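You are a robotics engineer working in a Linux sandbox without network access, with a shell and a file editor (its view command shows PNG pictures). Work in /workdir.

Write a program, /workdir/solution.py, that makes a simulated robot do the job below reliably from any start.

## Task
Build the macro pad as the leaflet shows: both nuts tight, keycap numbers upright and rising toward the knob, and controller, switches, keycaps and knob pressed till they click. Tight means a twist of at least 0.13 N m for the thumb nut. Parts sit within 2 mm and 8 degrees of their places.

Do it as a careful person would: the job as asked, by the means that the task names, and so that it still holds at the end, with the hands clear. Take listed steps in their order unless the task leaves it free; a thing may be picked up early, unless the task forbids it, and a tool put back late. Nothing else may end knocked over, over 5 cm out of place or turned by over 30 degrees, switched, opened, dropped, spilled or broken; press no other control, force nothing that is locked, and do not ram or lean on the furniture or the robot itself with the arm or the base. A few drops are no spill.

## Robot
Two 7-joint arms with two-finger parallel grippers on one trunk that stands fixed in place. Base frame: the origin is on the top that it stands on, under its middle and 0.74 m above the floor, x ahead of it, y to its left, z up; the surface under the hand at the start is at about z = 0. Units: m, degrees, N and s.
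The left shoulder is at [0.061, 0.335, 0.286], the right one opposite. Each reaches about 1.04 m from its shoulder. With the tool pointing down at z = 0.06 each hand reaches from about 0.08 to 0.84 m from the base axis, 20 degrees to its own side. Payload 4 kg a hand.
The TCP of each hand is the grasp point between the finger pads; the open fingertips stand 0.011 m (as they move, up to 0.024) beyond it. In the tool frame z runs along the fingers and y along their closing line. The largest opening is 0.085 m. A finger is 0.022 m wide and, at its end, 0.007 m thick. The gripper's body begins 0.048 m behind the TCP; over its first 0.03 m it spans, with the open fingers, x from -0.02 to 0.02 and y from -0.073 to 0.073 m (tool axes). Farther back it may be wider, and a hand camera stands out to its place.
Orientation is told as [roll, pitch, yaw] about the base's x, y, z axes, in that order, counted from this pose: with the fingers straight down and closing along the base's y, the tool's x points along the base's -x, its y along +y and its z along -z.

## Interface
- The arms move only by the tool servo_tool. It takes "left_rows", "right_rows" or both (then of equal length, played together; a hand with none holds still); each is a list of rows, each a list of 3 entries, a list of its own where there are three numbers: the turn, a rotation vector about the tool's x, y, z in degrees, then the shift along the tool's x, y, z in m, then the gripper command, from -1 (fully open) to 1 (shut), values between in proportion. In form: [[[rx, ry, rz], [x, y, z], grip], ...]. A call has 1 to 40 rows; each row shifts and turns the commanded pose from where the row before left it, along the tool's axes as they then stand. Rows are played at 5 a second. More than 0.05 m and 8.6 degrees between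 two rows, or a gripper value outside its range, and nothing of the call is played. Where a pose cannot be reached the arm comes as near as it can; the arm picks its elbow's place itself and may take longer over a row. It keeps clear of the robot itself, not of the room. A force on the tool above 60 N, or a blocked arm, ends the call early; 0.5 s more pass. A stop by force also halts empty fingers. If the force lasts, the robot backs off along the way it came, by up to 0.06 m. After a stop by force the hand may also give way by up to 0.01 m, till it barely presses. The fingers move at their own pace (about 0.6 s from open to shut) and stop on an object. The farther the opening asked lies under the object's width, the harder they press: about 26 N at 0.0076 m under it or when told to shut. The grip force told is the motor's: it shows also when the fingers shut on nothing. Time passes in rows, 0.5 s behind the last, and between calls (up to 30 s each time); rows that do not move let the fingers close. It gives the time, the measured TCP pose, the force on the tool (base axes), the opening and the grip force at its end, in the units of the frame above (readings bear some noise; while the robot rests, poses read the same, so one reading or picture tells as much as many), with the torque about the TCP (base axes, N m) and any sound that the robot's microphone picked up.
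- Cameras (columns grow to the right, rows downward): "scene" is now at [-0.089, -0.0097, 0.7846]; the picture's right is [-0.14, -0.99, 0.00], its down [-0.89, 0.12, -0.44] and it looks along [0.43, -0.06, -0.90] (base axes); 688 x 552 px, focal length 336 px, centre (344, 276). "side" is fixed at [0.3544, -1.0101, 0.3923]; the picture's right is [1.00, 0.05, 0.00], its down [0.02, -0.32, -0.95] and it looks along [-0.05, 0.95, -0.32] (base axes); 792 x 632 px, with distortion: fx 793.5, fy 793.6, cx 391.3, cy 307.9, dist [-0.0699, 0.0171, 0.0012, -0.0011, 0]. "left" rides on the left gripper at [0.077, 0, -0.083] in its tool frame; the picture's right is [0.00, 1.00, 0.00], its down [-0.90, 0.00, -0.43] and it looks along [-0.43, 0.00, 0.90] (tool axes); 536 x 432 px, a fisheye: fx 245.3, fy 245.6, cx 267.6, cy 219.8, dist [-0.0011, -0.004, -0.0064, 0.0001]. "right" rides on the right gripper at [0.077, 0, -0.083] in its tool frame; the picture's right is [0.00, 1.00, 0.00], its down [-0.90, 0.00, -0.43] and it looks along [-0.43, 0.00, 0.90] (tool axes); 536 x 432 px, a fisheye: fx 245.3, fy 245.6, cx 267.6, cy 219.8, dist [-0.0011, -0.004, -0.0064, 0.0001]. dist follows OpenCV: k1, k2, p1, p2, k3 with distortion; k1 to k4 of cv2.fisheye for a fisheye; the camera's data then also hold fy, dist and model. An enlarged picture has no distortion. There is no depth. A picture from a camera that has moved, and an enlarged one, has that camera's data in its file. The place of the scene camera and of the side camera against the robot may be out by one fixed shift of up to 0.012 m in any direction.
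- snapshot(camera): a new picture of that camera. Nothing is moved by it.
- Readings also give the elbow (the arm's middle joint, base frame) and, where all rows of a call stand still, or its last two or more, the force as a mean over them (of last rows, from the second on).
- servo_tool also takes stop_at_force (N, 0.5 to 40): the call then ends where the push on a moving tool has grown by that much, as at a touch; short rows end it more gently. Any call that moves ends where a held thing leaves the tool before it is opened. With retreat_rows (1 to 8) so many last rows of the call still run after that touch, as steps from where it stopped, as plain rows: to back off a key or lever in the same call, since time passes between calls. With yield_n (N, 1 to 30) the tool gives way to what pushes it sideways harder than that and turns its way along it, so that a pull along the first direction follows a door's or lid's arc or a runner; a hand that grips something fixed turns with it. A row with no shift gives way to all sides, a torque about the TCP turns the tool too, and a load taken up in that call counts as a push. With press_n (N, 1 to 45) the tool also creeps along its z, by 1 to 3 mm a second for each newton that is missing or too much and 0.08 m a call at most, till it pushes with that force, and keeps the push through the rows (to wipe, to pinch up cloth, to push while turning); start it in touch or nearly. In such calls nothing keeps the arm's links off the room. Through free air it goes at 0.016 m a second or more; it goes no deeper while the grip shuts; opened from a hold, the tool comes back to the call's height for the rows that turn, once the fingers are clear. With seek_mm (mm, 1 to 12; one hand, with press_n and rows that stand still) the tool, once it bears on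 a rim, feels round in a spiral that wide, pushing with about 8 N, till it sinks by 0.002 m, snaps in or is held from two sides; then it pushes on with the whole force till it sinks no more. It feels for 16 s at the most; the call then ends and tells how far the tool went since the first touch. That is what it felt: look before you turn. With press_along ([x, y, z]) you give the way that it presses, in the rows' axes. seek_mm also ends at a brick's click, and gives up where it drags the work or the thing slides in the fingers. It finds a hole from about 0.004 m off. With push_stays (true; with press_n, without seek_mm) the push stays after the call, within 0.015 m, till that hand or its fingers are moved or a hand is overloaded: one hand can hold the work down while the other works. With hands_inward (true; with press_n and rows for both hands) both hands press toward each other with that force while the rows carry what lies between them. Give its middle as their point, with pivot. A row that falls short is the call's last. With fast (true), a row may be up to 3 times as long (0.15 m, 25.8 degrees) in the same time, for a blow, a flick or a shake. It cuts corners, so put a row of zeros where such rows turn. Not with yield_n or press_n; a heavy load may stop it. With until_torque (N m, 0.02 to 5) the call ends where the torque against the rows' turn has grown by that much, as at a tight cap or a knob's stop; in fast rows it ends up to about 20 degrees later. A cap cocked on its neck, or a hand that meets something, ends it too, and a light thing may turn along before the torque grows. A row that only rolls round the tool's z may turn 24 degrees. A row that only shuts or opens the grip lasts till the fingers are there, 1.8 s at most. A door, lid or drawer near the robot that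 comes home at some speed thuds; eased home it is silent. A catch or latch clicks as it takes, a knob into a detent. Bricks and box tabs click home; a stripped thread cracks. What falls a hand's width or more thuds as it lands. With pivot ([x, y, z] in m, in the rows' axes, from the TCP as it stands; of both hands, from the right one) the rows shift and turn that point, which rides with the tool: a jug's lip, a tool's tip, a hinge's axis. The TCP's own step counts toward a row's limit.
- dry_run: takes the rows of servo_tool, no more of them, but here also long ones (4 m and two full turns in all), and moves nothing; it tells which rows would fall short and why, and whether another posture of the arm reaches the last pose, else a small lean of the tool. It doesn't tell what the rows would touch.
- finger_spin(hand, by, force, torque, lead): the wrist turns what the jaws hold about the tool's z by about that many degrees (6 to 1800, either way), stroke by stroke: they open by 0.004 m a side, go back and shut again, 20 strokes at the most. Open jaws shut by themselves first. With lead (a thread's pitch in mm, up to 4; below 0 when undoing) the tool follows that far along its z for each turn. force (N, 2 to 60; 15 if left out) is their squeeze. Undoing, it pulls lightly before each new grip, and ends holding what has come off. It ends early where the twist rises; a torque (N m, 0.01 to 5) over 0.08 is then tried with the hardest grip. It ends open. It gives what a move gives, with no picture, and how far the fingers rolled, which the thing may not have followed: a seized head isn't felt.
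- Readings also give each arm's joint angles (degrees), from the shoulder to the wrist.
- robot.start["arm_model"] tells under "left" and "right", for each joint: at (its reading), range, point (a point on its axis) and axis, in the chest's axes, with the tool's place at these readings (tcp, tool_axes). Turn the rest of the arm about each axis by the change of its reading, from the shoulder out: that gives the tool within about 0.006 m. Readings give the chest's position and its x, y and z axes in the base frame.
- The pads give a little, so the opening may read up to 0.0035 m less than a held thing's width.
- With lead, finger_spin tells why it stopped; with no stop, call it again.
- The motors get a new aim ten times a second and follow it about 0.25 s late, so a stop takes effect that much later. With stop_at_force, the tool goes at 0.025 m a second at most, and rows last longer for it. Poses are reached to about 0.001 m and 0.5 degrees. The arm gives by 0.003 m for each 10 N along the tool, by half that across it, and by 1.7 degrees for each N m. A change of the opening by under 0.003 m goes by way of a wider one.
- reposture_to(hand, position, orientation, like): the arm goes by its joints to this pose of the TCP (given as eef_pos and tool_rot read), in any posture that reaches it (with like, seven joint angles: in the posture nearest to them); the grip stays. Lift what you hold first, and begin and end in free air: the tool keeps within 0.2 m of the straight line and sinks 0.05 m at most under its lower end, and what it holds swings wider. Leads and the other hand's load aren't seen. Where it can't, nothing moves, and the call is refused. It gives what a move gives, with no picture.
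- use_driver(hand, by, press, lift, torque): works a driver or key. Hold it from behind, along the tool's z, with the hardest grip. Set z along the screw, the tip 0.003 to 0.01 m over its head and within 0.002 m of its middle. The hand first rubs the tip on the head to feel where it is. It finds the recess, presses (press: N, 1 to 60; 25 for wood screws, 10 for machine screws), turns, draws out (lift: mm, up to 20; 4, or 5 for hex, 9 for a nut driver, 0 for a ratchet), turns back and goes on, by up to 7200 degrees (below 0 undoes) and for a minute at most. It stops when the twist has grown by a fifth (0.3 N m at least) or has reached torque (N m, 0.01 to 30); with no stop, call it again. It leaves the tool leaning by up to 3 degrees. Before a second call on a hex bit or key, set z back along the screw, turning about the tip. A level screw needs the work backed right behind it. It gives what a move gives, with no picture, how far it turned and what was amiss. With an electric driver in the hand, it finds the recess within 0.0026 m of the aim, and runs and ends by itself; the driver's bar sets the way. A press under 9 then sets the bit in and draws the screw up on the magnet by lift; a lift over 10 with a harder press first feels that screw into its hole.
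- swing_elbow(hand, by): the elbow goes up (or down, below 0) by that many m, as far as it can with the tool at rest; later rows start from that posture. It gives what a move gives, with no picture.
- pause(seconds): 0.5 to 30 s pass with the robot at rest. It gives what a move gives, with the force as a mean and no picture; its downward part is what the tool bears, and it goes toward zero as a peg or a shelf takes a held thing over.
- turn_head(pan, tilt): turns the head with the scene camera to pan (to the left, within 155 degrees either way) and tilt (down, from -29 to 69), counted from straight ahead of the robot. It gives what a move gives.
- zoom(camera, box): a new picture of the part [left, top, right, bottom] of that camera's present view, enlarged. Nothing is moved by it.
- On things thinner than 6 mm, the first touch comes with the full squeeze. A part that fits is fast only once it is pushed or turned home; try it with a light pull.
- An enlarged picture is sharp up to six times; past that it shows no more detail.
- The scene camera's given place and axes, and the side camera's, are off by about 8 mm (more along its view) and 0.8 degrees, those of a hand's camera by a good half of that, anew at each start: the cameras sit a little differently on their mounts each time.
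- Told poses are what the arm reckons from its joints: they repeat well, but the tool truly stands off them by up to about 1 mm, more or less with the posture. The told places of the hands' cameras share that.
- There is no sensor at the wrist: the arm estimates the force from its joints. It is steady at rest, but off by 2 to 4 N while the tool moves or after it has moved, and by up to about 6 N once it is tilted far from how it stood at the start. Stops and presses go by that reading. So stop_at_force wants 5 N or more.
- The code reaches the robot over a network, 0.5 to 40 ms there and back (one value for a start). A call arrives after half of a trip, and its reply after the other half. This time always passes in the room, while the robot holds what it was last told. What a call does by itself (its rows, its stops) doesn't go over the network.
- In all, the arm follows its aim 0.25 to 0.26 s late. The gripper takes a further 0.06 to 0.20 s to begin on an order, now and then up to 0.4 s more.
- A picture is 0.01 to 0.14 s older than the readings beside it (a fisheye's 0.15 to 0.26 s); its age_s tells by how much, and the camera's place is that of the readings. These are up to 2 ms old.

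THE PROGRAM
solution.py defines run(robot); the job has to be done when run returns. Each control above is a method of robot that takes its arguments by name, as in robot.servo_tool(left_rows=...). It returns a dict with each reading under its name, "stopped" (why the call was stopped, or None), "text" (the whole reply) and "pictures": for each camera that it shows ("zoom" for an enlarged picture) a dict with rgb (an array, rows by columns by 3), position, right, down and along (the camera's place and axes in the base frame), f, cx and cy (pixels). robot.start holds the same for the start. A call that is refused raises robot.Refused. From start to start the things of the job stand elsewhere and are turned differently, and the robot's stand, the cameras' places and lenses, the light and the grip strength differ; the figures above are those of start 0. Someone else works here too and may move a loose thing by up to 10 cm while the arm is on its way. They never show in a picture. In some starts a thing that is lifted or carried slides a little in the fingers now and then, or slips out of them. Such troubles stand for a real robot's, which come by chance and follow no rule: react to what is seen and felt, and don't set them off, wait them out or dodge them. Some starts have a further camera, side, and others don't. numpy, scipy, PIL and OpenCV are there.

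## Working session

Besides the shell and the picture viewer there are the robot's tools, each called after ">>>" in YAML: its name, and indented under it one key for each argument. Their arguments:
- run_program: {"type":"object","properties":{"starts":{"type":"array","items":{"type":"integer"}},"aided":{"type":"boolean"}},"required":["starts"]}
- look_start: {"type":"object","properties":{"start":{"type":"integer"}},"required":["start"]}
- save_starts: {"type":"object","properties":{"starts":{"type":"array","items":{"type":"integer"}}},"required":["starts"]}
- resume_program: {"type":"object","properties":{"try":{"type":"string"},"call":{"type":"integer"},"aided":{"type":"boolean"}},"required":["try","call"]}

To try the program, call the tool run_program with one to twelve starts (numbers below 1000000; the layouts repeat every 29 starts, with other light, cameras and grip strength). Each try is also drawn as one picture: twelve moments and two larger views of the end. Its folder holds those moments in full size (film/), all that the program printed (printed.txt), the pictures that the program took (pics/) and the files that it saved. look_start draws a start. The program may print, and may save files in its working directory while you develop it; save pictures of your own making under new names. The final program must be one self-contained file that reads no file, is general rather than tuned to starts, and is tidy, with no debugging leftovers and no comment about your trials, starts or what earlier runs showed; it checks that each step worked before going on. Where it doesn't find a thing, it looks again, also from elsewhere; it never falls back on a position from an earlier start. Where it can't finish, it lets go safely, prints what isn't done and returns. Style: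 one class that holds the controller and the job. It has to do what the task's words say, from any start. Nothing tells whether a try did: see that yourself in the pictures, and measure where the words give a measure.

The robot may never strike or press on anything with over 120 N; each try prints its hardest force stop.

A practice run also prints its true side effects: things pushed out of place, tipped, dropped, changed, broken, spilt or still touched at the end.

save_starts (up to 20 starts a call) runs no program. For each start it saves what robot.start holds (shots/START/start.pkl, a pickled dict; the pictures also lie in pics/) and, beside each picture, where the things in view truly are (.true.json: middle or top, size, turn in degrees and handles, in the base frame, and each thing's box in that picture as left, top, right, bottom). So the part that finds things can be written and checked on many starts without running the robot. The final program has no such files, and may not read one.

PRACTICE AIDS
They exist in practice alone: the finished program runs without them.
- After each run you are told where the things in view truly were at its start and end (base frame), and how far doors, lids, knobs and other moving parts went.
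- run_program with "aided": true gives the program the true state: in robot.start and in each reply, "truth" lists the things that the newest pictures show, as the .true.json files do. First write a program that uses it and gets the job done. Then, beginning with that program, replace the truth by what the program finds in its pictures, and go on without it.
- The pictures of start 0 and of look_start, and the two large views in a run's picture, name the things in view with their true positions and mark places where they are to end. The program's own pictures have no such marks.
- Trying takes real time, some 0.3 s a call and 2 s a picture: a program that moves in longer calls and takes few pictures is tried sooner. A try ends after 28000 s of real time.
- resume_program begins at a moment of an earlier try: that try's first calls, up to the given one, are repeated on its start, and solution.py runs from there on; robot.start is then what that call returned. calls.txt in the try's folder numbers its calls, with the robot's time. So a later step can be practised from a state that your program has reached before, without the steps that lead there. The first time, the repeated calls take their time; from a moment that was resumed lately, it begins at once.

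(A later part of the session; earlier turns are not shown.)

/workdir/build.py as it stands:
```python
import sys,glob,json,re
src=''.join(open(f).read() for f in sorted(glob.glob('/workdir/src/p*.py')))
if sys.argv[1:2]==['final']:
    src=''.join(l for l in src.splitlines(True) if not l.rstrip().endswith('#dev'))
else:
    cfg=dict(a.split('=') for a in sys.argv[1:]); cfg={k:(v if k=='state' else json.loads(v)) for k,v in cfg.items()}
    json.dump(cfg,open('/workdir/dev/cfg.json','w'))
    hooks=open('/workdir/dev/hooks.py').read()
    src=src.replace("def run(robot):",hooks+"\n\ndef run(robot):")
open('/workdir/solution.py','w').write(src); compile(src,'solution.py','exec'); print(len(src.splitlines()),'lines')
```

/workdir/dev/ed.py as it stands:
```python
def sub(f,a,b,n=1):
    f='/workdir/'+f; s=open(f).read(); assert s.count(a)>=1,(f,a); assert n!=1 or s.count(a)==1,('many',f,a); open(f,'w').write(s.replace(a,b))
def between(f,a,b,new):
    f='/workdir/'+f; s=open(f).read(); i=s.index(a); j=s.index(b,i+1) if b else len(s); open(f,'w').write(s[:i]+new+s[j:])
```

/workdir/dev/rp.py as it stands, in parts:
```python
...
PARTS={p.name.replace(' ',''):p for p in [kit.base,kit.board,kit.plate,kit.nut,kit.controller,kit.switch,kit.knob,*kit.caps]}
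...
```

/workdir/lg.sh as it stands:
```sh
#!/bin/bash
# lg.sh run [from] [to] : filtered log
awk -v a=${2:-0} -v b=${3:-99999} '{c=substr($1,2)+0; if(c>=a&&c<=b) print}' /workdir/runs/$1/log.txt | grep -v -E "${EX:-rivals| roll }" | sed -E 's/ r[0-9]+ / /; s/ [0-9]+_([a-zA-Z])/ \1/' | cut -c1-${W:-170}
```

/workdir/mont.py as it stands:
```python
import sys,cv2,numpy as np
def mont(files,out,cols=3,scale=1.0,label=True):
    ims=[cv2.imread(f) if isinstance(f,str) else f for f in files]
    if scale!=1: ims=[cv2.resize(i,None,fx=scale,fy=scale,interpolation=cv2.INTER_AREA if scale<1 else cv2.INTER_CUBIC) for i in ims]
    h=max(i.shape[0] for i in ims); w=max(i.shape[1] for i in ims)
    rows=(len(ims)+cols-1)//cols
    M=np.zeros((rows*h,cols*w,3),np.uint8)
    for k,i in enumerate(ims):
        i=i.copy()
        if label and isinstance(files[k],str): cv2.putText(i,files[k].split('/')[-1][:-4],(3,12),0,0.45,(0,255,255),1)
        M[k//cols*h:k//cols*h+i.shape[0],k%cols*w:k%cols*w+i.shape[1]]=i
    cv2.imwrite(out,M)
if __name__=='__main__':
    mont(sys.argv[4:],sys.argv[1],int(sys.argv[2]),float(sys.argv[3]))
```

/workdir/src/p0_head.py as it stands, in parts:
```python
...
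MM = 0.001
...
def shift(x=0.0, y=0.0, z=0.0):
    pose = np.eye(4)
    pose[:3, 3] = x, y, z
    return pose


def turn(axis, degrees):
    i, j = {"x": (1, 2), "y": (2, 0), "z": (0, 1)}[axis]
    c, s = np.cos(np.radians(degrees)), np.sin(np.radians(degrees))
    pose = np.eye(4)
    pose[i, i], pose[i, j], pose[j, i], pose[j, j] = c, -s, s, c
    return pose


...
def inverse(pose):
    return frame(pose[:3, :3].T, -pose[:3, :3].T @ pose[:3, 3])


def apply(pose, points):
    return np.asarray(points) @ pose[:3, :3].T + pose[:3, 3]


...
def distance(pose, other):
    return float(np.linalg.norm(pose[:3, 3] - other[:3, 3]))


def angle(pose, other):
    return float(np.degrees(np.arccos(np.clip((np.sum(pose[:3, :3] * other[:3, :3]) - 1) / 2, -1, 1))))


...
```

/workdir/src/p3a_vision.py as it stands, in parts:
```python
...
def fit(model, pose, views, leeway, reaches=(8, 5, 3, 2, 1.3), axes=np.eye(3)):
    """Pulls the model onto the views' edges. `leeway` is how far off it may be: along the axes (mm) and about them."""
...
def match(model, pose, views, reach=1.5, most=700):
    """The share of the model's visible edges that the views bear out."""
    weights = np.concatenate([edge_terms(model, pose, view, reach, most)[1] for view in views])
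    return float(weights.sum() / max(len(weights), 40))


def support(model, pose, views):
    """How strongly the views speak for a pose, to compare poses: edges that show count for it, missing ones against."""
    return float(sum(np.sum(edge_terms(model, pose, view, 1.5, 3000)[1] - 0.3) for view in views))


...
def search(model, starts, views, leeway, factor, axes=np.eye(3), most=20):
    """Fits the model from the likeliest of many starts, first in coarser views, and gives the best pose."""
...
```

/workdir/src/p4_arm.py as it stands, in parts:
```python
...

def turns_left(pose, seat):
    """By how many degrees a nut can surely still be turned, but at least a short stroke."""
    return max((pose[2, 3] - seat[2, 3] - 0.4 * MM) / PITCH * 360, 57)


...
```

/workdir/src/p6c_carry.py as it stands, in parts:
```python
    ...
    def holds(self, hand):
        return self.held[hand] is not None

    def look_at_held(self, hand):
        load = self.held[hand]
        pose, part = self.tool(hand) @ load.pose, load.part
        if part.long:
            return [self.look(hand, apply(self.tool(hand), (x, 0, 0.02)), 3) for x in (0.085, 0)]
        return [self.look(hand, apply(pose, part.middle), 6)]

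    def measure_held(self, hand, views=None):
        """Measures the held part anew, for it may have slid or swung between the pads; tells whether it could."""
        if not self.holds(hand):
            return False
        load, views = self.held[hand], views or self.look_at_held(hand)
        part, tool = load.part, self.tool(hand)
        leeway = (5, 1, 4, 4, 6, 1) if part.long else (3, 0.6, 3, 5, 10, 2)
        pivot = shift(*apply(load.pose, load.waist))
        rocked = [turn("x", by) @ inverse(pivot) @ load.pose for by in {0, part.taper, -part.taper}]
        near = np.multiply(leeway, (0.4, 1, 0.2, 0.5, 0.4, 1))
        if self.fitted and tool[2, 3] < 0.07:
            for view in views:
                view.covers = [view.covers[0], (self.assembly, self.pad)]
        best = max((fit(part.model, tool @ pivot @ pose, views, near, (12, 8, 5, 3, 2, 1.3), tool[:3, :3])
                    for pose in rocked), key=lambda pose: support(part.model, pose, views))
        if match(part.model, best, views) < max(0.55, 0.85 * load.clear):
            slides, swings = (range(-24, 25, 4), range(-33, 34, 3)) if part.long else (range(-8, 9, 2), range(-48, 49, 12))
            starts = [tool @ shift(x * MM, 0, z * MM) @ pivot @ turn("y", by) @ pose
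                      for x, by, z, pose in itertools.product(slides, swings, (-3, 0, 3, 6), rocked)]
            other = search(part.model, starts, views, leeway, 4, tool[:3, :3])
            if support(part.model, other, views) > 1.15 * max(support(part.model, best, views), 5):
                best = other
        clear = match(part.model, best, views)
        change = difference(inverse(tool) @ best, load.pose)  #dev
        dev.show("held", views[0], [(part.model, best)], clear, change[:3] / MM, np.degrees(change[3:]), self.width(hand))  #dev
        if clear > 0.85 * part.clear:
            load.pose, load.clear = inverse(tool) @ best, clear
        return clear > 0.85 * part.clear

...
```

View /tmp/m.png

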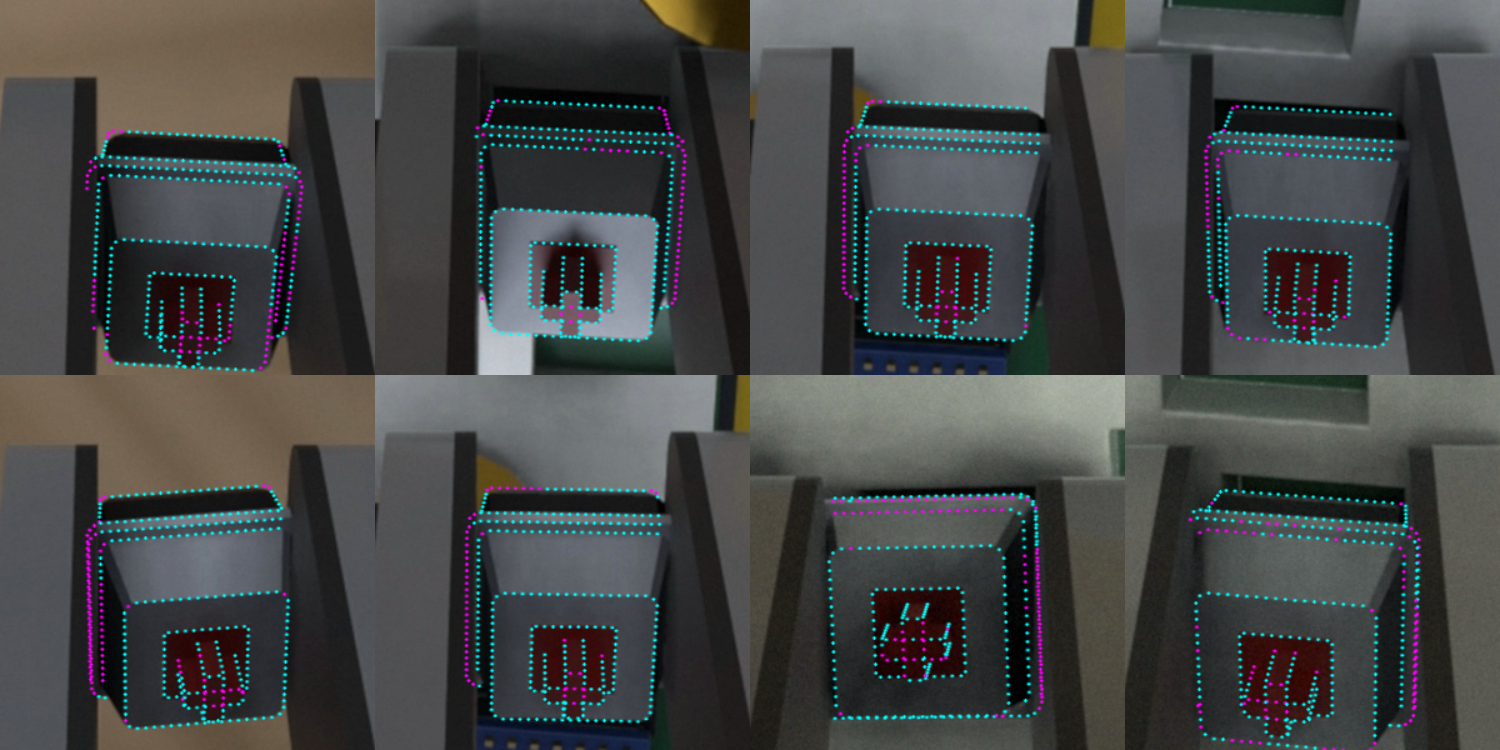

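```bash
cd /workdir; python3 - <<'E'
exec(open('/workdir/dev/ed.py').read())
between('src/p6c_carry.py','    def measure_held(','        clear = match(part.model, best, views)\n        change','''    def measure_held(self, hand, views=None):
        """Measures the held part anew, for it may have slid or swung between the pads; tells whether it could."""
        if not self.holds(hand):
            return False
        load, views = self.held[hand], views or self.look_at_held(hand)
        part, tool = load.part, self.tool(hand)
        if self.fitted and tool[2, 3] < 0.07:
            for view in views:
                view.covers = [view.covers[0], (self.assembly, self.pad)]
        best = fit_in_fingers(load, tool, views)
''')
sub('src/p4_arm.py','''def turns_left(pose, seat):''','''def fit_in_fingers(load, tool, views):
    """The pose of a held part. It may have slid, swung or rocked, and the fingers give a little to either side."""
    part, pivot = load.part, shift(*apply(load.pose, load.waist))
    leeway = (5, 1.5, 4, 4, 6, 1) if part.long else (3, 1.5, 3, 5, 10, 2)
    near = np.multiply(leeway, (0.4, 0.7, 0.2, 0.5, 0.4, 1))
    rocked = [shift(y=aside * MM) @ turn("x", by) @ inverse(pivot) @ load.pose
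              for aside, by in itertools.product((0, -1.4, 1.4), {0, 0.7 * part.taper, -0.7 * part.taper})]
    best = max((fit(part.model, tool @ pivot @ pose, views, near, reaches, tool[:3, :3])
                for pose, reaches in zip(rocked + rocked[:1], [(6, 4, 2, 1.3)] * len(rocked) + [(12, 8, 5, 3, 2, 1.3)])),
               key=lambda pose: support(part.model, pose, views))
    if match(part.model, best, views) < max(0.55, 0.85 * load.clear):
        slides, swings = (range(-24, 25, 4), range(-33, 34, 3)) if part.long else (range(-8, 9, 2), range(-48, 49, 12))
        starts = [tool @ shift(x * MM, 0, z * MM) @ pivot @ turn("y", by) @ pose
                  for x, by, z, pose in itertools.product(slides, swings, (-3, 0, 3, 6), rocked[:1 if part.long else 9])]
        other = search(part.model, starts, views, leeway, 4, tool[:3, :3])
        if support(part.model, other, views) > 1.15 * max(support(part.model, best, views), 5):
            return other
    return best


def turns_left(pose, seat):''')
sub('src/p4_arm.py','{0, 0.7 * part.taper, -0.7 * part.taper})]','rocks)]')
sub('src/p4_arm.py','''    rocked = [shift(y=aside''','''    rocks = (0, 0.7 * part.taper, -0.7 * part.taper) if part.taper else (0,)
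    rocked = [shift(y=aside''')
E
python3 build.py; cat > dev/t_held2.py <<'E'
exec(open('/workdir/dev/t_held.py').read().split("if __name__=='__main__':")[0])
from multiprocessing import Pool
cv2.setNumThreads(1)
def cases(runs):
    for f in sorted(sum((glob.glob(f'/workdir/runs/{r}_start*/log.txt') for r in runs),[])):
        cur=None; prev=None; k=0
        for l in open(f):
            w=l.split()
            if w[3]=='=====': cur=''.join(w[5:])
            if w[3]=='shut': prev=None; k=0
            if w[3].endswith('_held') and cur in PARTS:
                p=f[:-7]+'dbg/'+w[3]+'.pkl'; k+=1
                if k in(1,2): yield cur,p,prev or p
                prev=p
def one(c):
    name,p,prev=c; part=PARTS[name]; v,tool,w=load(p); pv,pt,_=load(prev); o=inverse(pt)@pv.poses[0]
    waist=np.array([0,0,np.mean(part.band)])
    L=Record(part=part,pose=o,waist=waist,clear=match(part.model,pv.poses[0],[pv])); t=time.time()
    new=fit_in_fingers(L,tool,[v]); t=time.time()-t; old=v.poses[0]
    y=lambda q:apply(inverse(tool)@q,waist)[1]/MM
    return p[14:-9],name,np.array([match(part.model,old,[v]),match(part.model,new,[v]),y(old),y(new),distance(old,new)/MM,angle(old,new),t])
if __name__=='__main__':
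    C=[c for c in cases(sys.argv[3:]) if re.search(sys.argv[1],c[0])][::int(sys.argv[2])]; print(len(C))
    R=Pool(2).map(one,C,4)
    for key in('switch','keycap','nut','controller','knob'):
        A=np.array([r for p,n,r in R if key in n])
        if len(A): print(key,len(A),'old',np.percentile(A[:,0],[1,5,50]),'new',np.percentile(A[:,1],[1,5,50]),'|y|',np.percentile(abs(A[:,3]),[50,90,99]),'t',A[:,6].mean())
    for p,n,r in R:
        if abs(r[1]-r[0])>0.05 or r[1]<0.5: print(p,n,r.round(2))
E
export OMP_NUM_THREADS=1 OPENBLAS_NUM_THREADS=1; time python3 dev/t_held2.py 'switch|keycap|nut|controller|knob' 2 038
```

```text
2029 lines
281
switch 120 old [0.397 0.583 0.697] new [0.586 0.626 0.7  ] |y| [0.511 1.11  1.928] t 0.3548361837863922
keycap 93 old [0.683 0.724 0.82 ] new [0.594 0.735 0.823] |y| [0.466 1.173 1.71 ] t 0.261171817779541
nut 41 old [0.603 0.647 0.752] new [0.609 0.678 0.759] |y| [0.426 1.042 1.346] t 0.10486624880534846
controller 13 old [0.673 0.681 0.749] new [0.673 0.681 0.749] |y| [0.648 0.763 0.931] t 0.1072382743542011
knob 14 old [0.546 0.547 0.745] new [0.548 0.549 0.746] |y| [0.323 0.589 0.913] t 0.2699779272079468
038_start117/dbg/1287 switch [ 0.62  0.71 -0.42 -0.76  0.38  2.64  0.29]
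038_start117/dbg/1831 keycapF6 [ 0.82  0.88 -0.71 -0.74  0.14  0.42  0.16]
038_start118/dbg/842 nut [ 0.65  0.78 -1.31 -1.04  0.93  2.37  0.09]
038_start119/dbg/625 switch [ 0.59  0.64 -0.48 -1.11  0.82  5.19  0.34]
038_start119/dbg/2298 keycapF6 [ 0.91  0.82 -0.42 -0.36  0.14  0.83  0.15]
038_start62/dbg/931 switch [ 0.    0.44 -0.29 -2.16  7.79 30.44  2.15]
038_start62/dbg/1129 keycapF1 [ 0.8   0.88 -0.33 -0.52  0.56  2.14  0.16]
038_start62/dbg/1281 keycapF2 [0.93 0.85 0.4  0.34 0.15 0.78 0.13]
038_start62/dbg/1320 keycapF3 [ 0.72  0.6  -0.27 -2.01  6.84 25.9   2.5 ]
038_start64/dbg/1003 keycapF1 [ 0.9   0.81 -0.59 -0.52  0.17  0.96  0.13]
038_start64/dbg/1063 keycapF2 [ 0.87  0.78 -1.21 -1.17  0.11  0.6   0.13]
038_start74/dbg/1338 keycapF5 [ 0.88  0.79 -0.44 -0.62  0.41  2.21  0.14]
038_start92/dbg/756 switch [ 0.44  0.64 -0.2   1.08  1.42  8.93  0.24]
038_start92/dbg/895 switch [ 0.39  0.67 -0.36  1.13  1.55  6.56  0.25]
038_start92/dbg/926 switch [0.56 0.66 0.63 1.38 0.79 5.84 0.23]
038_start92/dbg/995 switch [ 0.46  0.59  0.03  1.84  1.95 12.24  0.26]
038_start92/dbg/1219 switch [0.48 0.7  0.37 1.95 1.6  2.48 0.24]
038_start95/dbg/1204 keycapF2 [ 0.71  0.79 -0.16  0.08  0.56  2.99  0.15]
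038_start95/dbg/1329 keycapF5 [ 0.69  0.79 -0.31 -0.16  0.37  1.94  0.14]
038_start99/dbg/728 switch [ 0.64  0.8  -0.98 -0.3   0.74  5.44  0.25]
real	0m49.312s
user	1m32.377s
sys	0m2.263s
```

```bash
cd /workdir; W=150 ./lg.sh 038_start62 1308 1330 | grep -v via; W=150 ./lg.sh 038_start62 920 935| grep -v via; d=runs/038_start62/dbg;  python3 mont.py /tmp/m.png 4 0.7 $d/1317_held.jpg $d/1316_held.jpg $d/1320_held.jpg $d/1324_held.jpg $d/931_held.jpg 2>&1 | tail -1
```

```text
c1308 t1747 close 0.748 [222.7 -156.6 1.1] yaw -67.9 tilt 3.6
c1312 t1751 down None [0.17 -0.61 0.68] (-0.800 -0.500 0.900)
c1313 t1752 shut 0.017 34.600 (-0.600 -0.100 0.500)
c1317 t1755 held 0.741 [-0.31 -0.63 0.43] [0.21 4.28 0.57] 0.017
c1317 t1755 seating 0.083 0.002 0.053 [45 27 0 119 2 36 37] 177.272
c1320 t1759 held 0.727 [0.33 0.33 3.65] [0.13 -1.09 1.75] 0.015
c1324 t1763 held 0.759 [-0.08 -0.44 0.00] [1.06 -0.02 0.72] 0.015
c1324 t1763 pad 0.641 [-0.44 -0.68 0.03] [311.5 77.2 0.4] yaw -84.5 tilt 0.1
c1326 t1765 set in None [0.04 0.57 1.43] (2.400 -1.300 2.000)
c1328 t1766 held 0.839 [-0.02 0.75 -0.09] [-5.26 -0.18 -3.11] 0.015
c1328 t1766 off [0.15 -0.29 1.74] 5.104 3.260
c921 t1223 close 0.765 [325.2 476.2 8.7] yaw -62.2 tilt 31.2
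c926 t1229 down None [0.40 0.06 -0.15] (0.300 0.100 0.400)
c927 t1230 shut 0.015 34.600 (-0.400 0.200 0.500)
c931 t1233 held 0.746 [0.20 -0.29 0.16] [-0.66 0.23 0.96] 0.015
c931 t1233 seating 0.228 0.004 0.036 [70 49 20 86 -0 74 -150] 149.533
c934 t1238 held 0.798 [-0.18 0.40 -0.31] [0.06 0.01 0.11] 0.015
```

```bash
cd /workdir; wc -l src/*; cat src/p6b_look.py
```

```text
    88 src/p0_head.py
    86 src/p1_shapes.py
   170 src/p2_parts.py
   131 src/p3a_vision.py
   235 src/p3b_find.py
   212 src/p4_arm.py
   247 src/p6a_robot.py
   179 src/p6b_look.py
   258 src/p6c_carry.py
   342 src/p6d_job.py
  1948 total

    # ------------------------------------------------------------ looking

    def look(self, hand, point, zoom):
        """An enlarged picture from the hand's camera, centred on a point."""
        if not self.at_rest:
            self.call("pause", seconds=0.5)
            self.at_rest = True
        tool, lens = self.tool(hand), self.lenses[hand]
        x, y, z = apply(inverse(tool @ CAMERA @ self.mount[hand]), point)
        size = np.array(lens["rgb"].shape[1::-1])
        half = size / 2 / zoom
        middle = (lens["cx"], lens["cy"]) + lens["f"] * np.arctan2(np.hypot(x, y), z) * unit(np.array([x, y]))
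        middle = np.clip(middle, half, size - half)
        box = np.round(np.r_[middle - half, middle + half]).astype(int).tolist()
        picture = self.call("zoom", camera=hand, box=box)["pictures"]["zoom"]
        view = make_view(picture, camera_pose(picture) @ self.mount[hand])
        view.covers = [(fingers_shape(self.width(hand)), tool)]
        return view

    def calibrate(self, hand):
        """Finds where the hand's camera truly sits, from how it sees the finger pads."""
        self.set_opening(hand, 0.028)
        for _ in range(3):
            self.mount[hand] = np.eye(4)
            view = self.look(hand, apply(self.tool(hand), [0, 0, 0.004]), 3.2)
            view.covers, view.pose = [], inverse(self.tool(hand)) @ view.pose
            pads = pads_shape(self.width(hand))
            offsets = itertools.product(np.arange(-9, 9.1, 1), np.arange(-9, 9.1, 1), (-8, 0, 8))
            starts = [shift(*CAMERA[:3, :3] @ offset * MM) for offset in offsets]
            starts.sort(key=lambda start: -match(pads, start, [view], 5, 120))
            poses = [fit(pads, start, [view], (4, 4, 4, 0.4, 0.4, 0.4), (6, 4, 2, 1.3)) for start in starts[:25]]
            pose = max(poses, key=lambda pose: match(pads, pose, [view]))
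            dev.show(f"pads_{hand}", view, [(pads, pose)], match(pads, pose, [view]), difference(pose, np.eye(4))[:3] / MM)  #dev
            if match(pads, pose, [view]) > 0.6:
                self.mount[hand] = inverse(view.pose) @ inverse(pose) @ view.pose
                return
            self.glide(hand, self.aim[hand] @ turn("z", -20))
        raise RuntimeError(f"the {hand} camera does not make out the fingers")

    def survey(self):
        """Looks over the table with the head's camera; the first time, it also measures the room."""
        for hand in HANDS:
            self.park(hand)
        self.call("turn_head", pan=0, tilt=66)
        self.call("pause", seconds=0.5)
        whole = add_tints(make_view(self.call("snapshot", camera="scene")["pictures"]["scene"]))
        if not self.surveys:
            self.furniture = measure_room(whole)
            self.update_room()
        self.surveys = [whole]
        for x, y in itertools.product((0.14, 0.46), (-0.42, 0, 0.42)):
            corners = project(whole, [(x + a * 0.18, y + b * 0.24, 0) for a in (-1, 1) for b in (-1, 1)])
            box = np.clip(np.r_[corners.min(0), corners.max(0)], 0, np.tile(whole.size, 2)).round().astype(int)
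            picture = self.call("zoom", camera="scene", box=box.tolist())["pictures"]["zoom"]
            self.surveys.append(add_tints(make_view(picture)))
        for view in self.surveys:
            view.pose = self.scene_error @ view.pose

    def credit(self, part, place, view):
        """From 1 down to 0, how far to believe a sighting: not where the robot, the room or the pad may be the cause."""
        ray = np.linspace(place, view.pose[:3, 3], 60)
        if place[0] < -0.08 or any(gaps(model, apply(inverse(pose), ray)).min() < 0.005 for model, pose in view.covers):
            return 0.0
        credit = np.interp(gaps(self.room, ray[:40]).min(), (-0.02, -0.015, 0.004), (0, 0.6, 1))
        if self.pad is not None and not part.long and gaps(PAD_BULK, apply(inverse(self.pad), ray[:3])).min() < 0.008:
            credit *= 0.5
        return credit

    def sightings(self, part, views, least):
        """Spots in the views where the part may lie, the likeliest first."""
        known = [apply(self.pad @ seat, other.middle) for other, seat in self.fitted if not (other.long or part.long)]
        known += [place for name, place in self.visited if name == part.name]
        found, result = [(spot, view) for view in views for spot in spots(part, view) if spot.score > least], []
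        for spot, view in found:
            spot.score *= self.credit(part, spot.place, view)
        for spot, _ in sorted(found, key=lambda pair: -pair[0].score):
            apart = 0.03 if part.long else 0.013
            if spot.score > 0 and all(np.linalg.norm((spot.place - place)[:2]) > apart for place in known):
                known.append(spot.place)
                result.append(spot)
        return result

    def hover(self, place, height, hands):
        """Brings a camera over a place, at about that height, and tells whose it is."""
        options = []
        for hand, yaw, lean, off in itertools.product(hands, range(0, 360, 30), (0, 20, -20), (10, 35)):
            tool = upright_tool((0, 0, 0), yaw, lean)
            sight = apply(tool @ turn("y", -off), UP)
            tool = shift(*(place - sight * height - apply(tool, CAMERA[:3, 3]))) @ tool
            column = self.column(hand, tool, max(self.width(hand), 0.05), 0, self.held[hand])
            if column is not None:
                cost = self.effort(column) + 0.01 * (abs(lean) + abs(off - lean - 10)) + 1.5 * hands.index(hand)
                cost += sum(distance(tool @ CAMERA, camera) < 0.06 for camera in self.failed_views)
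                options.append((cost + 3 * self.unseen(tool, place), column))
        for _, column in sorted(options, key=lambda option: option[0])[:3]:
            if self.enter(column):
                if self.width(column.hand) < 0.045 and not self.holds(column.hand):
                    self.set_opening(column.hand, 0.05)
                return column.hand
        return None

    def hands_for(self, *places):
        """Both hands, first the one that reaches the places more easily."""
        def trouble(hand):
            spans = [np.linalg.norm((place - shoulder(hand))[:2]) for place in places]
            return sum(max(0.27 - span, 0) + 2 * max(span - 0.68, 0) + 0.02 * span for span in spans) \
                + 0.01 * self.is_parked(hand)
        return sorted(HANDS, key=trouble)

    def inspect(self, part, place, hands, least):
        """Looks for the part at a place, and round it; gives its pose and the wide view, or None."""
        hand = self.hover(place, 0.33 if part.long else 0.2, hands)
        if hand is None:
            return None
        wide = add_tints(self.look(hand, place, 2))
        options = self.sightings(part, [wide], least)
        options.sort(key=lambda spot: 4 * np.linalg.norm(spot.place - place) - spot.score)
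        for spot in options[:3]:
            if np.linalg.norm(spot.place - place) > 0.14:
                continue
            close = wide if part.long else self.look(hand, spot.place, 6)
            found = recognise(part, spot, wide, close)
            dev.show(part.name, close, [(part.model, found.pose)], found.edges, found.colours, spot.score, dev.pp(found.pose))  #dev
            rivals = [colour_fit(cap, found.pose, found.patch, 1).share for cap in self.kit.caps if part.legend]
            dev.note("rivals", rivals) if rivals else None  #dev
            spare = found.edges - part.clear
            if spare > 0 and found.colours >= max([0.12, 0.28 - 0.7 * spare, *rivals]):
                found.view, found.hand, found.read = wide, hand, False
                if part.legend and tilt(found.pose) < 45:
                    found.pose, lead = read_legend(found.pose, close)
                    dev.note("legend", lead, dev.pp(found.pose))  #dev
                    found.read = lead > 0.1
                return found
            self.visited.append((part.name, spot.place))
        self.failed_views.append(wide.pose)
        return None

    def find(self, part, near=None, seat=None):
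        """Finds the part: near where it last was, where the pictures show its colour, then from place to place.

        A second round goes over the same ground from other sides, and heeds fainter patches of colour.
        """
        def try_at(place):
            hands = self.hands_for(place, place if seat is None else seat[:3, 3])
            found = self.inspect(part, place, hands, least - 0.06)
            self.visited += [] if found else [(part.name, place)]
            return found

        def try_sightings(most, view=None):
            views = [view] if view else self.surveys[:1] if part.long else self.surveys[1:]
            for _ in range(most):
                options = self.sightings(part, views, least - 0.07 * bool(view))
                found = options and try_at(options[0].place)
                if found or not options:
                    return found
            return None

        def try_from(place):
            hand = self.hover(place, 0.34, self.hands_for(place))
            if hand is None:
                return None
            view = add_tints(self.look(hand, place, 2))
            self.failed_views.append(view.pose)
            return try_sightings(2, view)

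        least, self.failed_views = 0.35, []
        fresh = len(self.visited) if near is None else None
        found = near is not None and try_at(np.r_[near[:2], 0.01]) or try_sightings(3)
        for least in (0.35, 0.24):
            if not found:
                self.survey()
                self.visited, fresh = [] if fresh is None else self.visited[fresh:], None
                found = try_sightings(4) or near is not None and try_at(np.r_[near[:2], 0.01])
            for x, y in SEARCH_PLACES:
                found = found or try_from(np.array([x, y, 0.01]))
        if not found:
            raise RuntimeError(f"the {part.name} is nowhere to be seen")
        return found
```

```bash
cd /workdir; cat src/p3b_find.py
```

```text
# ---------------------------------------------------------------- finding parts by colour
# A tint is log(red / green), log(green / blue) and a little of log(green), less that of the table's wood.

TINTS = {"wood": (0, 0, 0), "brown": (0.11, 0.12, -0.08), "grey": (-0.16, -0.27, 0.04), "dark": (-0.19, -0.3, -0.14),
         "red": (0.66, -0.08, -0.12), "orange": (0.4, 0.4, -0.06), "yellow": (0.05, 0.74, -0.02),
         "green": (-0.76, 0.13, -0.04), "blue": (-0.42, -0.68, -0.08), "purple": (0.15, -0.7, -0.09)}
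LEVELS = (0, 0.01, 0.022)  # the heights at which a small part may lie: on the table, on a tray, on the pad


def add_tints(view):
    logs = np.log(view.tone + 5)
    tint = np.dstack([logs[..., 0] - logs[..., 1], logs[..., 1] - logs[..., 2], 0.18 * logs[..., 1]])
    few = np.ascontiguousarray(tint[::4, ::4])
    places = on_level(view, 4 * np.dstack(np.indices(few.shape[:2])[::-1]), 0)
    woody = (np.abs(few[..., :2] - (0.16, 0.28)) < (0.17, 0.18)).all(2)
    between_walls = woody & (np.abs(places[..., :2] - (0.2, -0.2)) < (0.22, 0.58)).all(2)
    woody = between_walls if between_walls.sum() > 0.1 * woody.sum() else woody
    wood = np.zeros_like(few) + (np.median(few[woody], 0) if woody.any() else np.float32([0.14, 0.26, 0.8]))
    for limit, blur in ((0.14, 20), (0.1, 12), (0.07, 8)):
        near = (np.linalg.norm((few - wood)[..., :2], axis=2) < limit).astype(np.float32)
        total = cv2.GaussianBlur(few * near[..., None], (0, 0), blur) + 0.01 * wood
        wood = total / (cv2.GaussianBlur(near, (0, 0), blur)[..., None] + 0.01)
    view.tint = tint - cv2.resize(wood, tuple(view.size))
    view.novel, view.weight = off_table(view.tint), np.ones(tint.shape[:2], np.float32)
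    view.sharpness = cv2.dilate(np.hypot(*np.gradient(logs[..., 1])), np.ones((5, 5), np.uint8))
    return view


def unlike(tint, colour):
    """From 0 where the tint is that of the colour to 1 where it is quite another."""
    wanted = np.float32(TINTS[colour])
    return np.minimum(np.linalg.norm(tint - wanted, axis=-1) / (0.22 + 0.5 * np.linalg.norm(wanted[:2])), 1)


def off_table(tint):
    return np.minimum(unlike(tint, "wood"), unlike(tint, "brown"))


def discount(view, model, pose):
    """Takes the colours of a known thing as no news where the view shows it; what else is there counts the more."""
    canvas = paint(model, pose, view, view.novel.shape)
    for number, colour in enumerate(TINTS):
        there = cv2.dilate(np.uint8(canvas == number), np.ones((7, 7))) > 0
        view.novel[there] = np.minimum(view.novel[there], unlike(view.tint[there], colour))
    view.weight[canvas == list(TINTS).index("grey")] = 2.5
    return view


def ground_plan(view, level, cell):
    """The view's tints as from straight above, on a grid of places, and which of these the view shows."""
    seen = on_level(view, np.array([(0, 0), (0, 1), (1, 0), (1, 1)]) * view.size, level)
    low, high = (np.clip(bound, TABLE_LOW, TABLE_HIGH) for bound in (seen.min(0)[:2], seen.max(0)[:2]))
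    x, y = np.meshgrid(*(np.arange(a, b + 2 * cell, cell) for a, b in zip(low, high)), indexing="ij")
    places = np.dstack([x, y, np.full_like(x, level)])
    pixels = project(view, places)
    return Record(places=places, pixels=pixels, tint=sample(view.tint, pixels),
                  shown=((pixels > 0) & (pixels < view.size - 1)).all(2))


def spots(part, view):
    """Places with a patch of the part's colours and size, each with a score and a heading, the best first."""
    cell = 3 * MM if part.long else 1.5 * MM
    plan = ground_plan(view, 0.01, cell)
    gains = sample(view.novel, plan.pixels) - np.min([unlike(plan.tint, colour) for colour in part.colours], axis=0)
    gains = np.float32(np.clip(gains, 0, 1) * sample(view.weight, plan.pixels) * plan.shown)
    half = np.abs(part.model.corners[:, :2]).max(0) if part.long else np.full(2, np.sqrt(part.area) / 2 * MM)
    steps = np.arange(-int(1.1 * half[0] / cell) - 8, int(1.1 * half[0] / cell) + 9) * cell
    grid = np.stack(np.meshgrid(steps, steps, indexing="ij"), -1)
    headings, scores = range(0, 180, 3) if part.long else [0], []
    for by in headings:
        beyond = (np.abs(grid @ turn("z", by)[:2, :2]) - half).max(2)
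        inner, border = beyond < -1 * MM, (beyond > 3.5 * MM) & (beyond < 10 * MM)
        kernel = inner / inner.sum() - border / border.sum()
        scores.append(cv2.filter2D(gains, -1, kernel.astype(np.float32), borderType=cv2.BORDER_CONSTANT))
    best, which = np.max(scores, 0), np.argmax(scores, 0)
    best *= cv2.erode(np.uint8(plan.shown), np.ones((19, 19), np.uint8), borderValue=0)
    best *= best == cv2.dilate(best, np.ones((15, 15))) if part.long else 1
    found = []
    while best.max() > 0.13:
        i, j = np.unravel_index(best.argmax(), best.shape)
        found.append(Record(place=plan.places[i, j], score=float(best[i, j]), heading=headings[which[i, j]]))
        best[max(i - 7, 0):i + 8, max(j - 7, 0):j + 8] = 0
    return found


def window(view, point, half, count):
    """A square part of the view round a point, `half` m to each side, with its gain for each colour."""
    scale = count / 2 / (half * view.f / apply(inverse(view.pose), point)[2])
    corner = project(view, point) - count / 2 / scale
    tint = cv2.warpAffine(view.tint, np.c_[scale * np.eye(2), -scale * corner], (count, count))
    return Record(pose=view.pose, f=view.f * scale, centre=(view.centre - corner) * scale, count=count,
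                  gains=[off_table(tint) - unlike(tint, colour) for colour in TINTS])


def paint(model, pose, view, shape):
    """The number of the colour that the model would show at each pixel; -1 where it has none."""
    canvas = np.full(shape, -1, np.int32)
    eye = apply(inverse(pose), view.pose[:3, 3])
    coloured = [piece for piece in model.pieces if piece.colour]
    for piece in sorted(coloured, key=lambda piece: -abs(piece.corners[:, 2].mean().round(6) - eye[2])):
        outline = cv2.convexHull(np.int32(8 * project(view, apply(pose, piece.corners))))
        cv2.fillConvexPoly(canvas, outline, list(TINTS).index(piece.colour), cv2.LINE_8, 3)
    return canvas


def colour_fit(part, pose, patch, margin):
    """The pose, slid by up to `margin` pixels to where the part's colours fit the window best, and how well."""
    inner = Record(pose=patch.pose, f=patch.f, centre=patch.centre - margin)
    canvas = paint(part.model, pose, inner, (patch.count - 2 * margin,) * 2)
    scores = np.zeros((2 * margin + 1,) * 2, np.float32)
    for number in np.unique(canvas[canvas >= 0]):
        scores += cv2.matchTemplate(patch.gains[number], np.float32(canvas == number), cv2.TM_CCORR)
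    _, total, _, at = cv2.minMaxLoc(scores)
    middle = apply(pose, part.middle)
    slid = on_level(patch, project(patch, middle) + at - margin, middle[2])
    return Record(pose=shift(*(slid - middle)) @ pose, total=total, share=total / max(np.sum(canvas >= 0), 1))


def recognise(part, spot, wide, close):
    """The part's pose at the spot, from a wide and a close view, and how well the edges bear it out."""
    room = (0.025 if part.long else 0.012)
    patch = window(wide, spot.place, part.radius + room, 200 if part.long else 80)
    margin = int(patch.count / 2 * 0.7 * room / (part.radius + room))
    guesses, leaders = [], []
    for resting in part.restings:
        level, own = abs(resting[2, 2]) > 0.99, []
        for by in (0, 180) if part.long else np.arange(0, part.likeness if level else 360, 15):
            pose = raised(turn("z", spot.heading + by) @ resting, 0.008 * part.long)
            middle = apply(pose, part.middle)
            place = on_level(wide, project(wide, spot.place), middle[2])
            own.append(colour_fit(part, shift(*(place - middle)) @ pose, patch, margin))
        own.sort(key=lambda guess: -guess.total)
        leaders, guesses = leaders + own[:1], guesses + own[1:]
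    guesses = leaders + sorted(guesses, key=lambda guess: -guess.total)[:7]
    results, fullest = [], max(1, *(guess.total for guess in leaders))
    for guess, level in itertools.product(guesses, (0, 0.015) if part.long else LEVELS):
        sight = close.pose[:3, 3] - guess.pose[:3, 3]
        pose = shift(*sight * level / sight[2]) @ guess.pose
        if part.long:
            starts = [pose @ shift(x * MM) @ turn("x", by) for x in range(-12, 13, 4) for by in (0, -15, 15)]
            starts.append(fit(part.model, pose, [close], (20, 20, 10, 10, 10, 10), (14, 8, 5)))
            pose = search(part.model, starts, [close], (10, 10, 8, 8, 8, 8), 2, most=8)
        else:
            pose = fit(part.model, pose, [close], (5, 5, 2, 4, 4, 15), (14, 8, 5, 3, 2, 1.3))
        colours, lowest = colour_fit(part, pose, patch, 1), apply(pose, part.model.corners)[:, 2].min()
        afloat = 0 if part.long else min(20 * abs(lowest), 0.08) + 40 * max(-lowest - 3 * MM, 0)
        results.append(Record(pose=pose, colours=colours.share, patch=patch, support=support(part.model, pose, [close]),
                              score=colours.total / fullest - afloat))
    strongest = max(1, *(result.support for result in results))
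    best = max(results, key=lambda result: result.score + 0.6 * result.support / strongest)
    best.edges = match(part.model, best.pose, [close])
    sight, lowest = close.pose[:3, 3] - best.pose[:3, 3], apply(best.pose, part.model.corners)[:, 2].min()
    best.pose = shift(*sight * max(-lowest, 0) / sight[2]) @ best.pose
    return best


def edge_maps(view, margin):
    """For eight directions and each pixel, how clearly edges across that direction show in the square round it."""
    right, down = np.gradient(view.tone, axis=(1, 0))
    total, faint = np.sum(right ** 2 + down ** 2, 2) + 1e-6, 0.06 * (view.tone.mean(2) + 25)
    maps = []
    for by in np.arange(8) * np.pi / 8:
        across = np.sum((right * np.cos(by) + down * np.sin(by)) ** 2, 2) / total
        clear = np.float32(across ** 4 * total / (total + faint ** 2))
        maps.append(np.pad(cv2.GaussianBlur(cv2.dilate(clear, np.ones((2, 2))), (0, 0), 1), margin))
    return np.lib.stride_tricks.sliding_window_view(np.array(maps), (2 * margin + 1,) * 2, (1, 2))


def recognise_tumbled(part, spot, wide, close):
    """As `recognise`, for a small part that may lie any way up, as it does where it leans on something."""
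    rough, margin = coarser(close, 3), 36
    maps, guesses = edge_maps(rough, margin), []
    middle = on_level(wide, project(wide, spot.place), 0.02)
    for lean, roll in itertools.product(range(0, 181, 15), np.arange(0, part.likeness, 15)):
        for by in np.linspace(0, 360, max(round(24 * np.sin(np.radians(lean))), 1), endpoint=False):
            pose = shift(*middle) @ turn("z", by) @ turn("x", lean) @ turn("z", roll) @ shift(*-part.middle)
            _, pixels, normals = visible_edges(part.model, pose, rough, 260)
            ways = np.round(np.arctan2(normals[:, 1], normals[:, 0]) * 8 / np.pi).astype(int) % 8
            scores = maps[(ways, *pixels.round().astype(int).T[::-1])].sum(0) / max(len(ways), 40)
            _, score, _, at = cv2.minMaxLoc(scores)
            slid = on_level(rough, project(rough, middle) + at - margin, middle[2])
            guesses.append((score, shift(*(slid - middle)) @ pose))
    patch, results = window(wide, spot.place, part.radius + 0.012, 80), []
    for _, pose in sorted(guesses, key=lambda guess: -guess[0])[:40]:
        pose = fit(part.model, pose, [rough], (4, 4, 12, 10, 10, 10), (4, 2.5, 1.5))
        results.append(Record(pose=pose, patch=patch, colours=colour_fit(part, pose, patch, 1).share))
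    results = sorted(results, key=lambda result: -match(part.model, result.pose, [rough]) - 0.3 * result.colours)[:8]
    for result in results:
        result.pose = fit(part.model, result.pose, [close], (3, 3, 8, 6, 6, 6), (5, 3, 2, 1.3))
        result.edges = match(part.model, result.pose, [close])
    return max(results, key=lambda result: result.edges + 0.3 * result.colours)


def read_legend(pose, view):
    """The keycap's pose turned so that its x runs along the writing, and by how much that way wins."""
    steps = np.arange(-5.9, 6, 0.2)
    x, y = np.meshgrid(steps, steps)
    top = np.dstack([x, y, np.full_like(x, 11.7)]) * MM
    letter = (x > -4.35) & (y > -2.43) & (y < 3.24) & ((x < -3.1) | (x < -0.15) & ((y > 2.25) | (abs(y - 0.08) < 0.46)))
    letter = cv2.GaussianBlur(np.float32(letter), (0, 0), 1)[12:50, 4:31]
    scores = []
    for by in range(0, 360, 90):
        face = sample(view.tone, project(view, apply(pose @ turn("z", by), top)))
        ink = np.linalg.norm(face - np.median(face, axis=(0, 1)), axis=2).astype(np.float32)
        scores.append(cv2.matchTemplate(ink[8:54, :35], letter, cv2.TM_CCOEFF_NORMED).max())
    return pose @ turn("z", 90 * np.argmax(scores)), float(np.diff(np.sort(scores))[-1])


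def measure_room(view):
    """Walls, the leaflet and other tall things, as solids, from a view of the whole table."""
    plan = ground_plan(view, 0, 4 * MM)
    x, y = plan.places[..., 0], plan.places[..., 1]
    wood = cv2.morphologyEx(np.uint8((unlike(plan.tint, "wood") < 0.55) & plan.shown), cv2.MORPH_OPEN, np.ones((3, 3)))
    lefts, backs = np.where(wood, y, 0).max(1), np.where(wood, x, 0).max(0)
    left, back = np.percentile(lefts[lefts > 0], 60), np.percentile(backs[backs > 0], 70)
    tall = (wood == 0) & (x > 0.42) & (x < back - 0.02) & (y < left - 0.02) & plan.shown
    tall = cv2.morphologyEx(np.uint8(tall), cv2.MORPH_OPEN, np.ones((22, 22)), borderValue=0)
    count, numbers = cv2.connectedComponents(tall)
    lean = turn("z", -90) @ turn("x", 60)
    sheet = edge_model(placed([solid(None, oblong(213, 152, at=(0, 152)), -2, 0, edges="t")], lean), 4)
    solids = [block(-1, 2, left, left + 1, 2), block(back - 0.02, back + 1, -2, 2, 2)]
    for number in range(1, count):
        patch = numbers == number
        front = patch & (x < x[patch].min() + 0.07)
        starts = [shift(x[patch].min() + ahead, (y[front].min() + y[front].max()) / 2) for ahead in (0, 0.025, 0.05)]
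        poses = [fit(sheet, start, [view], (30, 30, 12, 0.5, 0.5, 10), (12, 8, 5, 3, 2, 1.3)) for start in starts]
        pose, half = max(poses, key=lambda pose: match(sheet, pose, [view])), 213
        if match(sheet, pose, [view]) > 0.6:
            pose = levelled(frame(pose[:3, :3], on_level(view, project(view, pose[:3, 3]), 0)))
        else:
            pose, half = shift(x[patch].min(), (y[patch].min() + y[patch].max()) / 2), np.ptp(y[patch]) / 2 / MM
        solids += placed([solid(None, oblong(90, half, at=(90, 0)), 0, 263, oblong(14, half, at=(166, 0)))], pose)
    return solids
```

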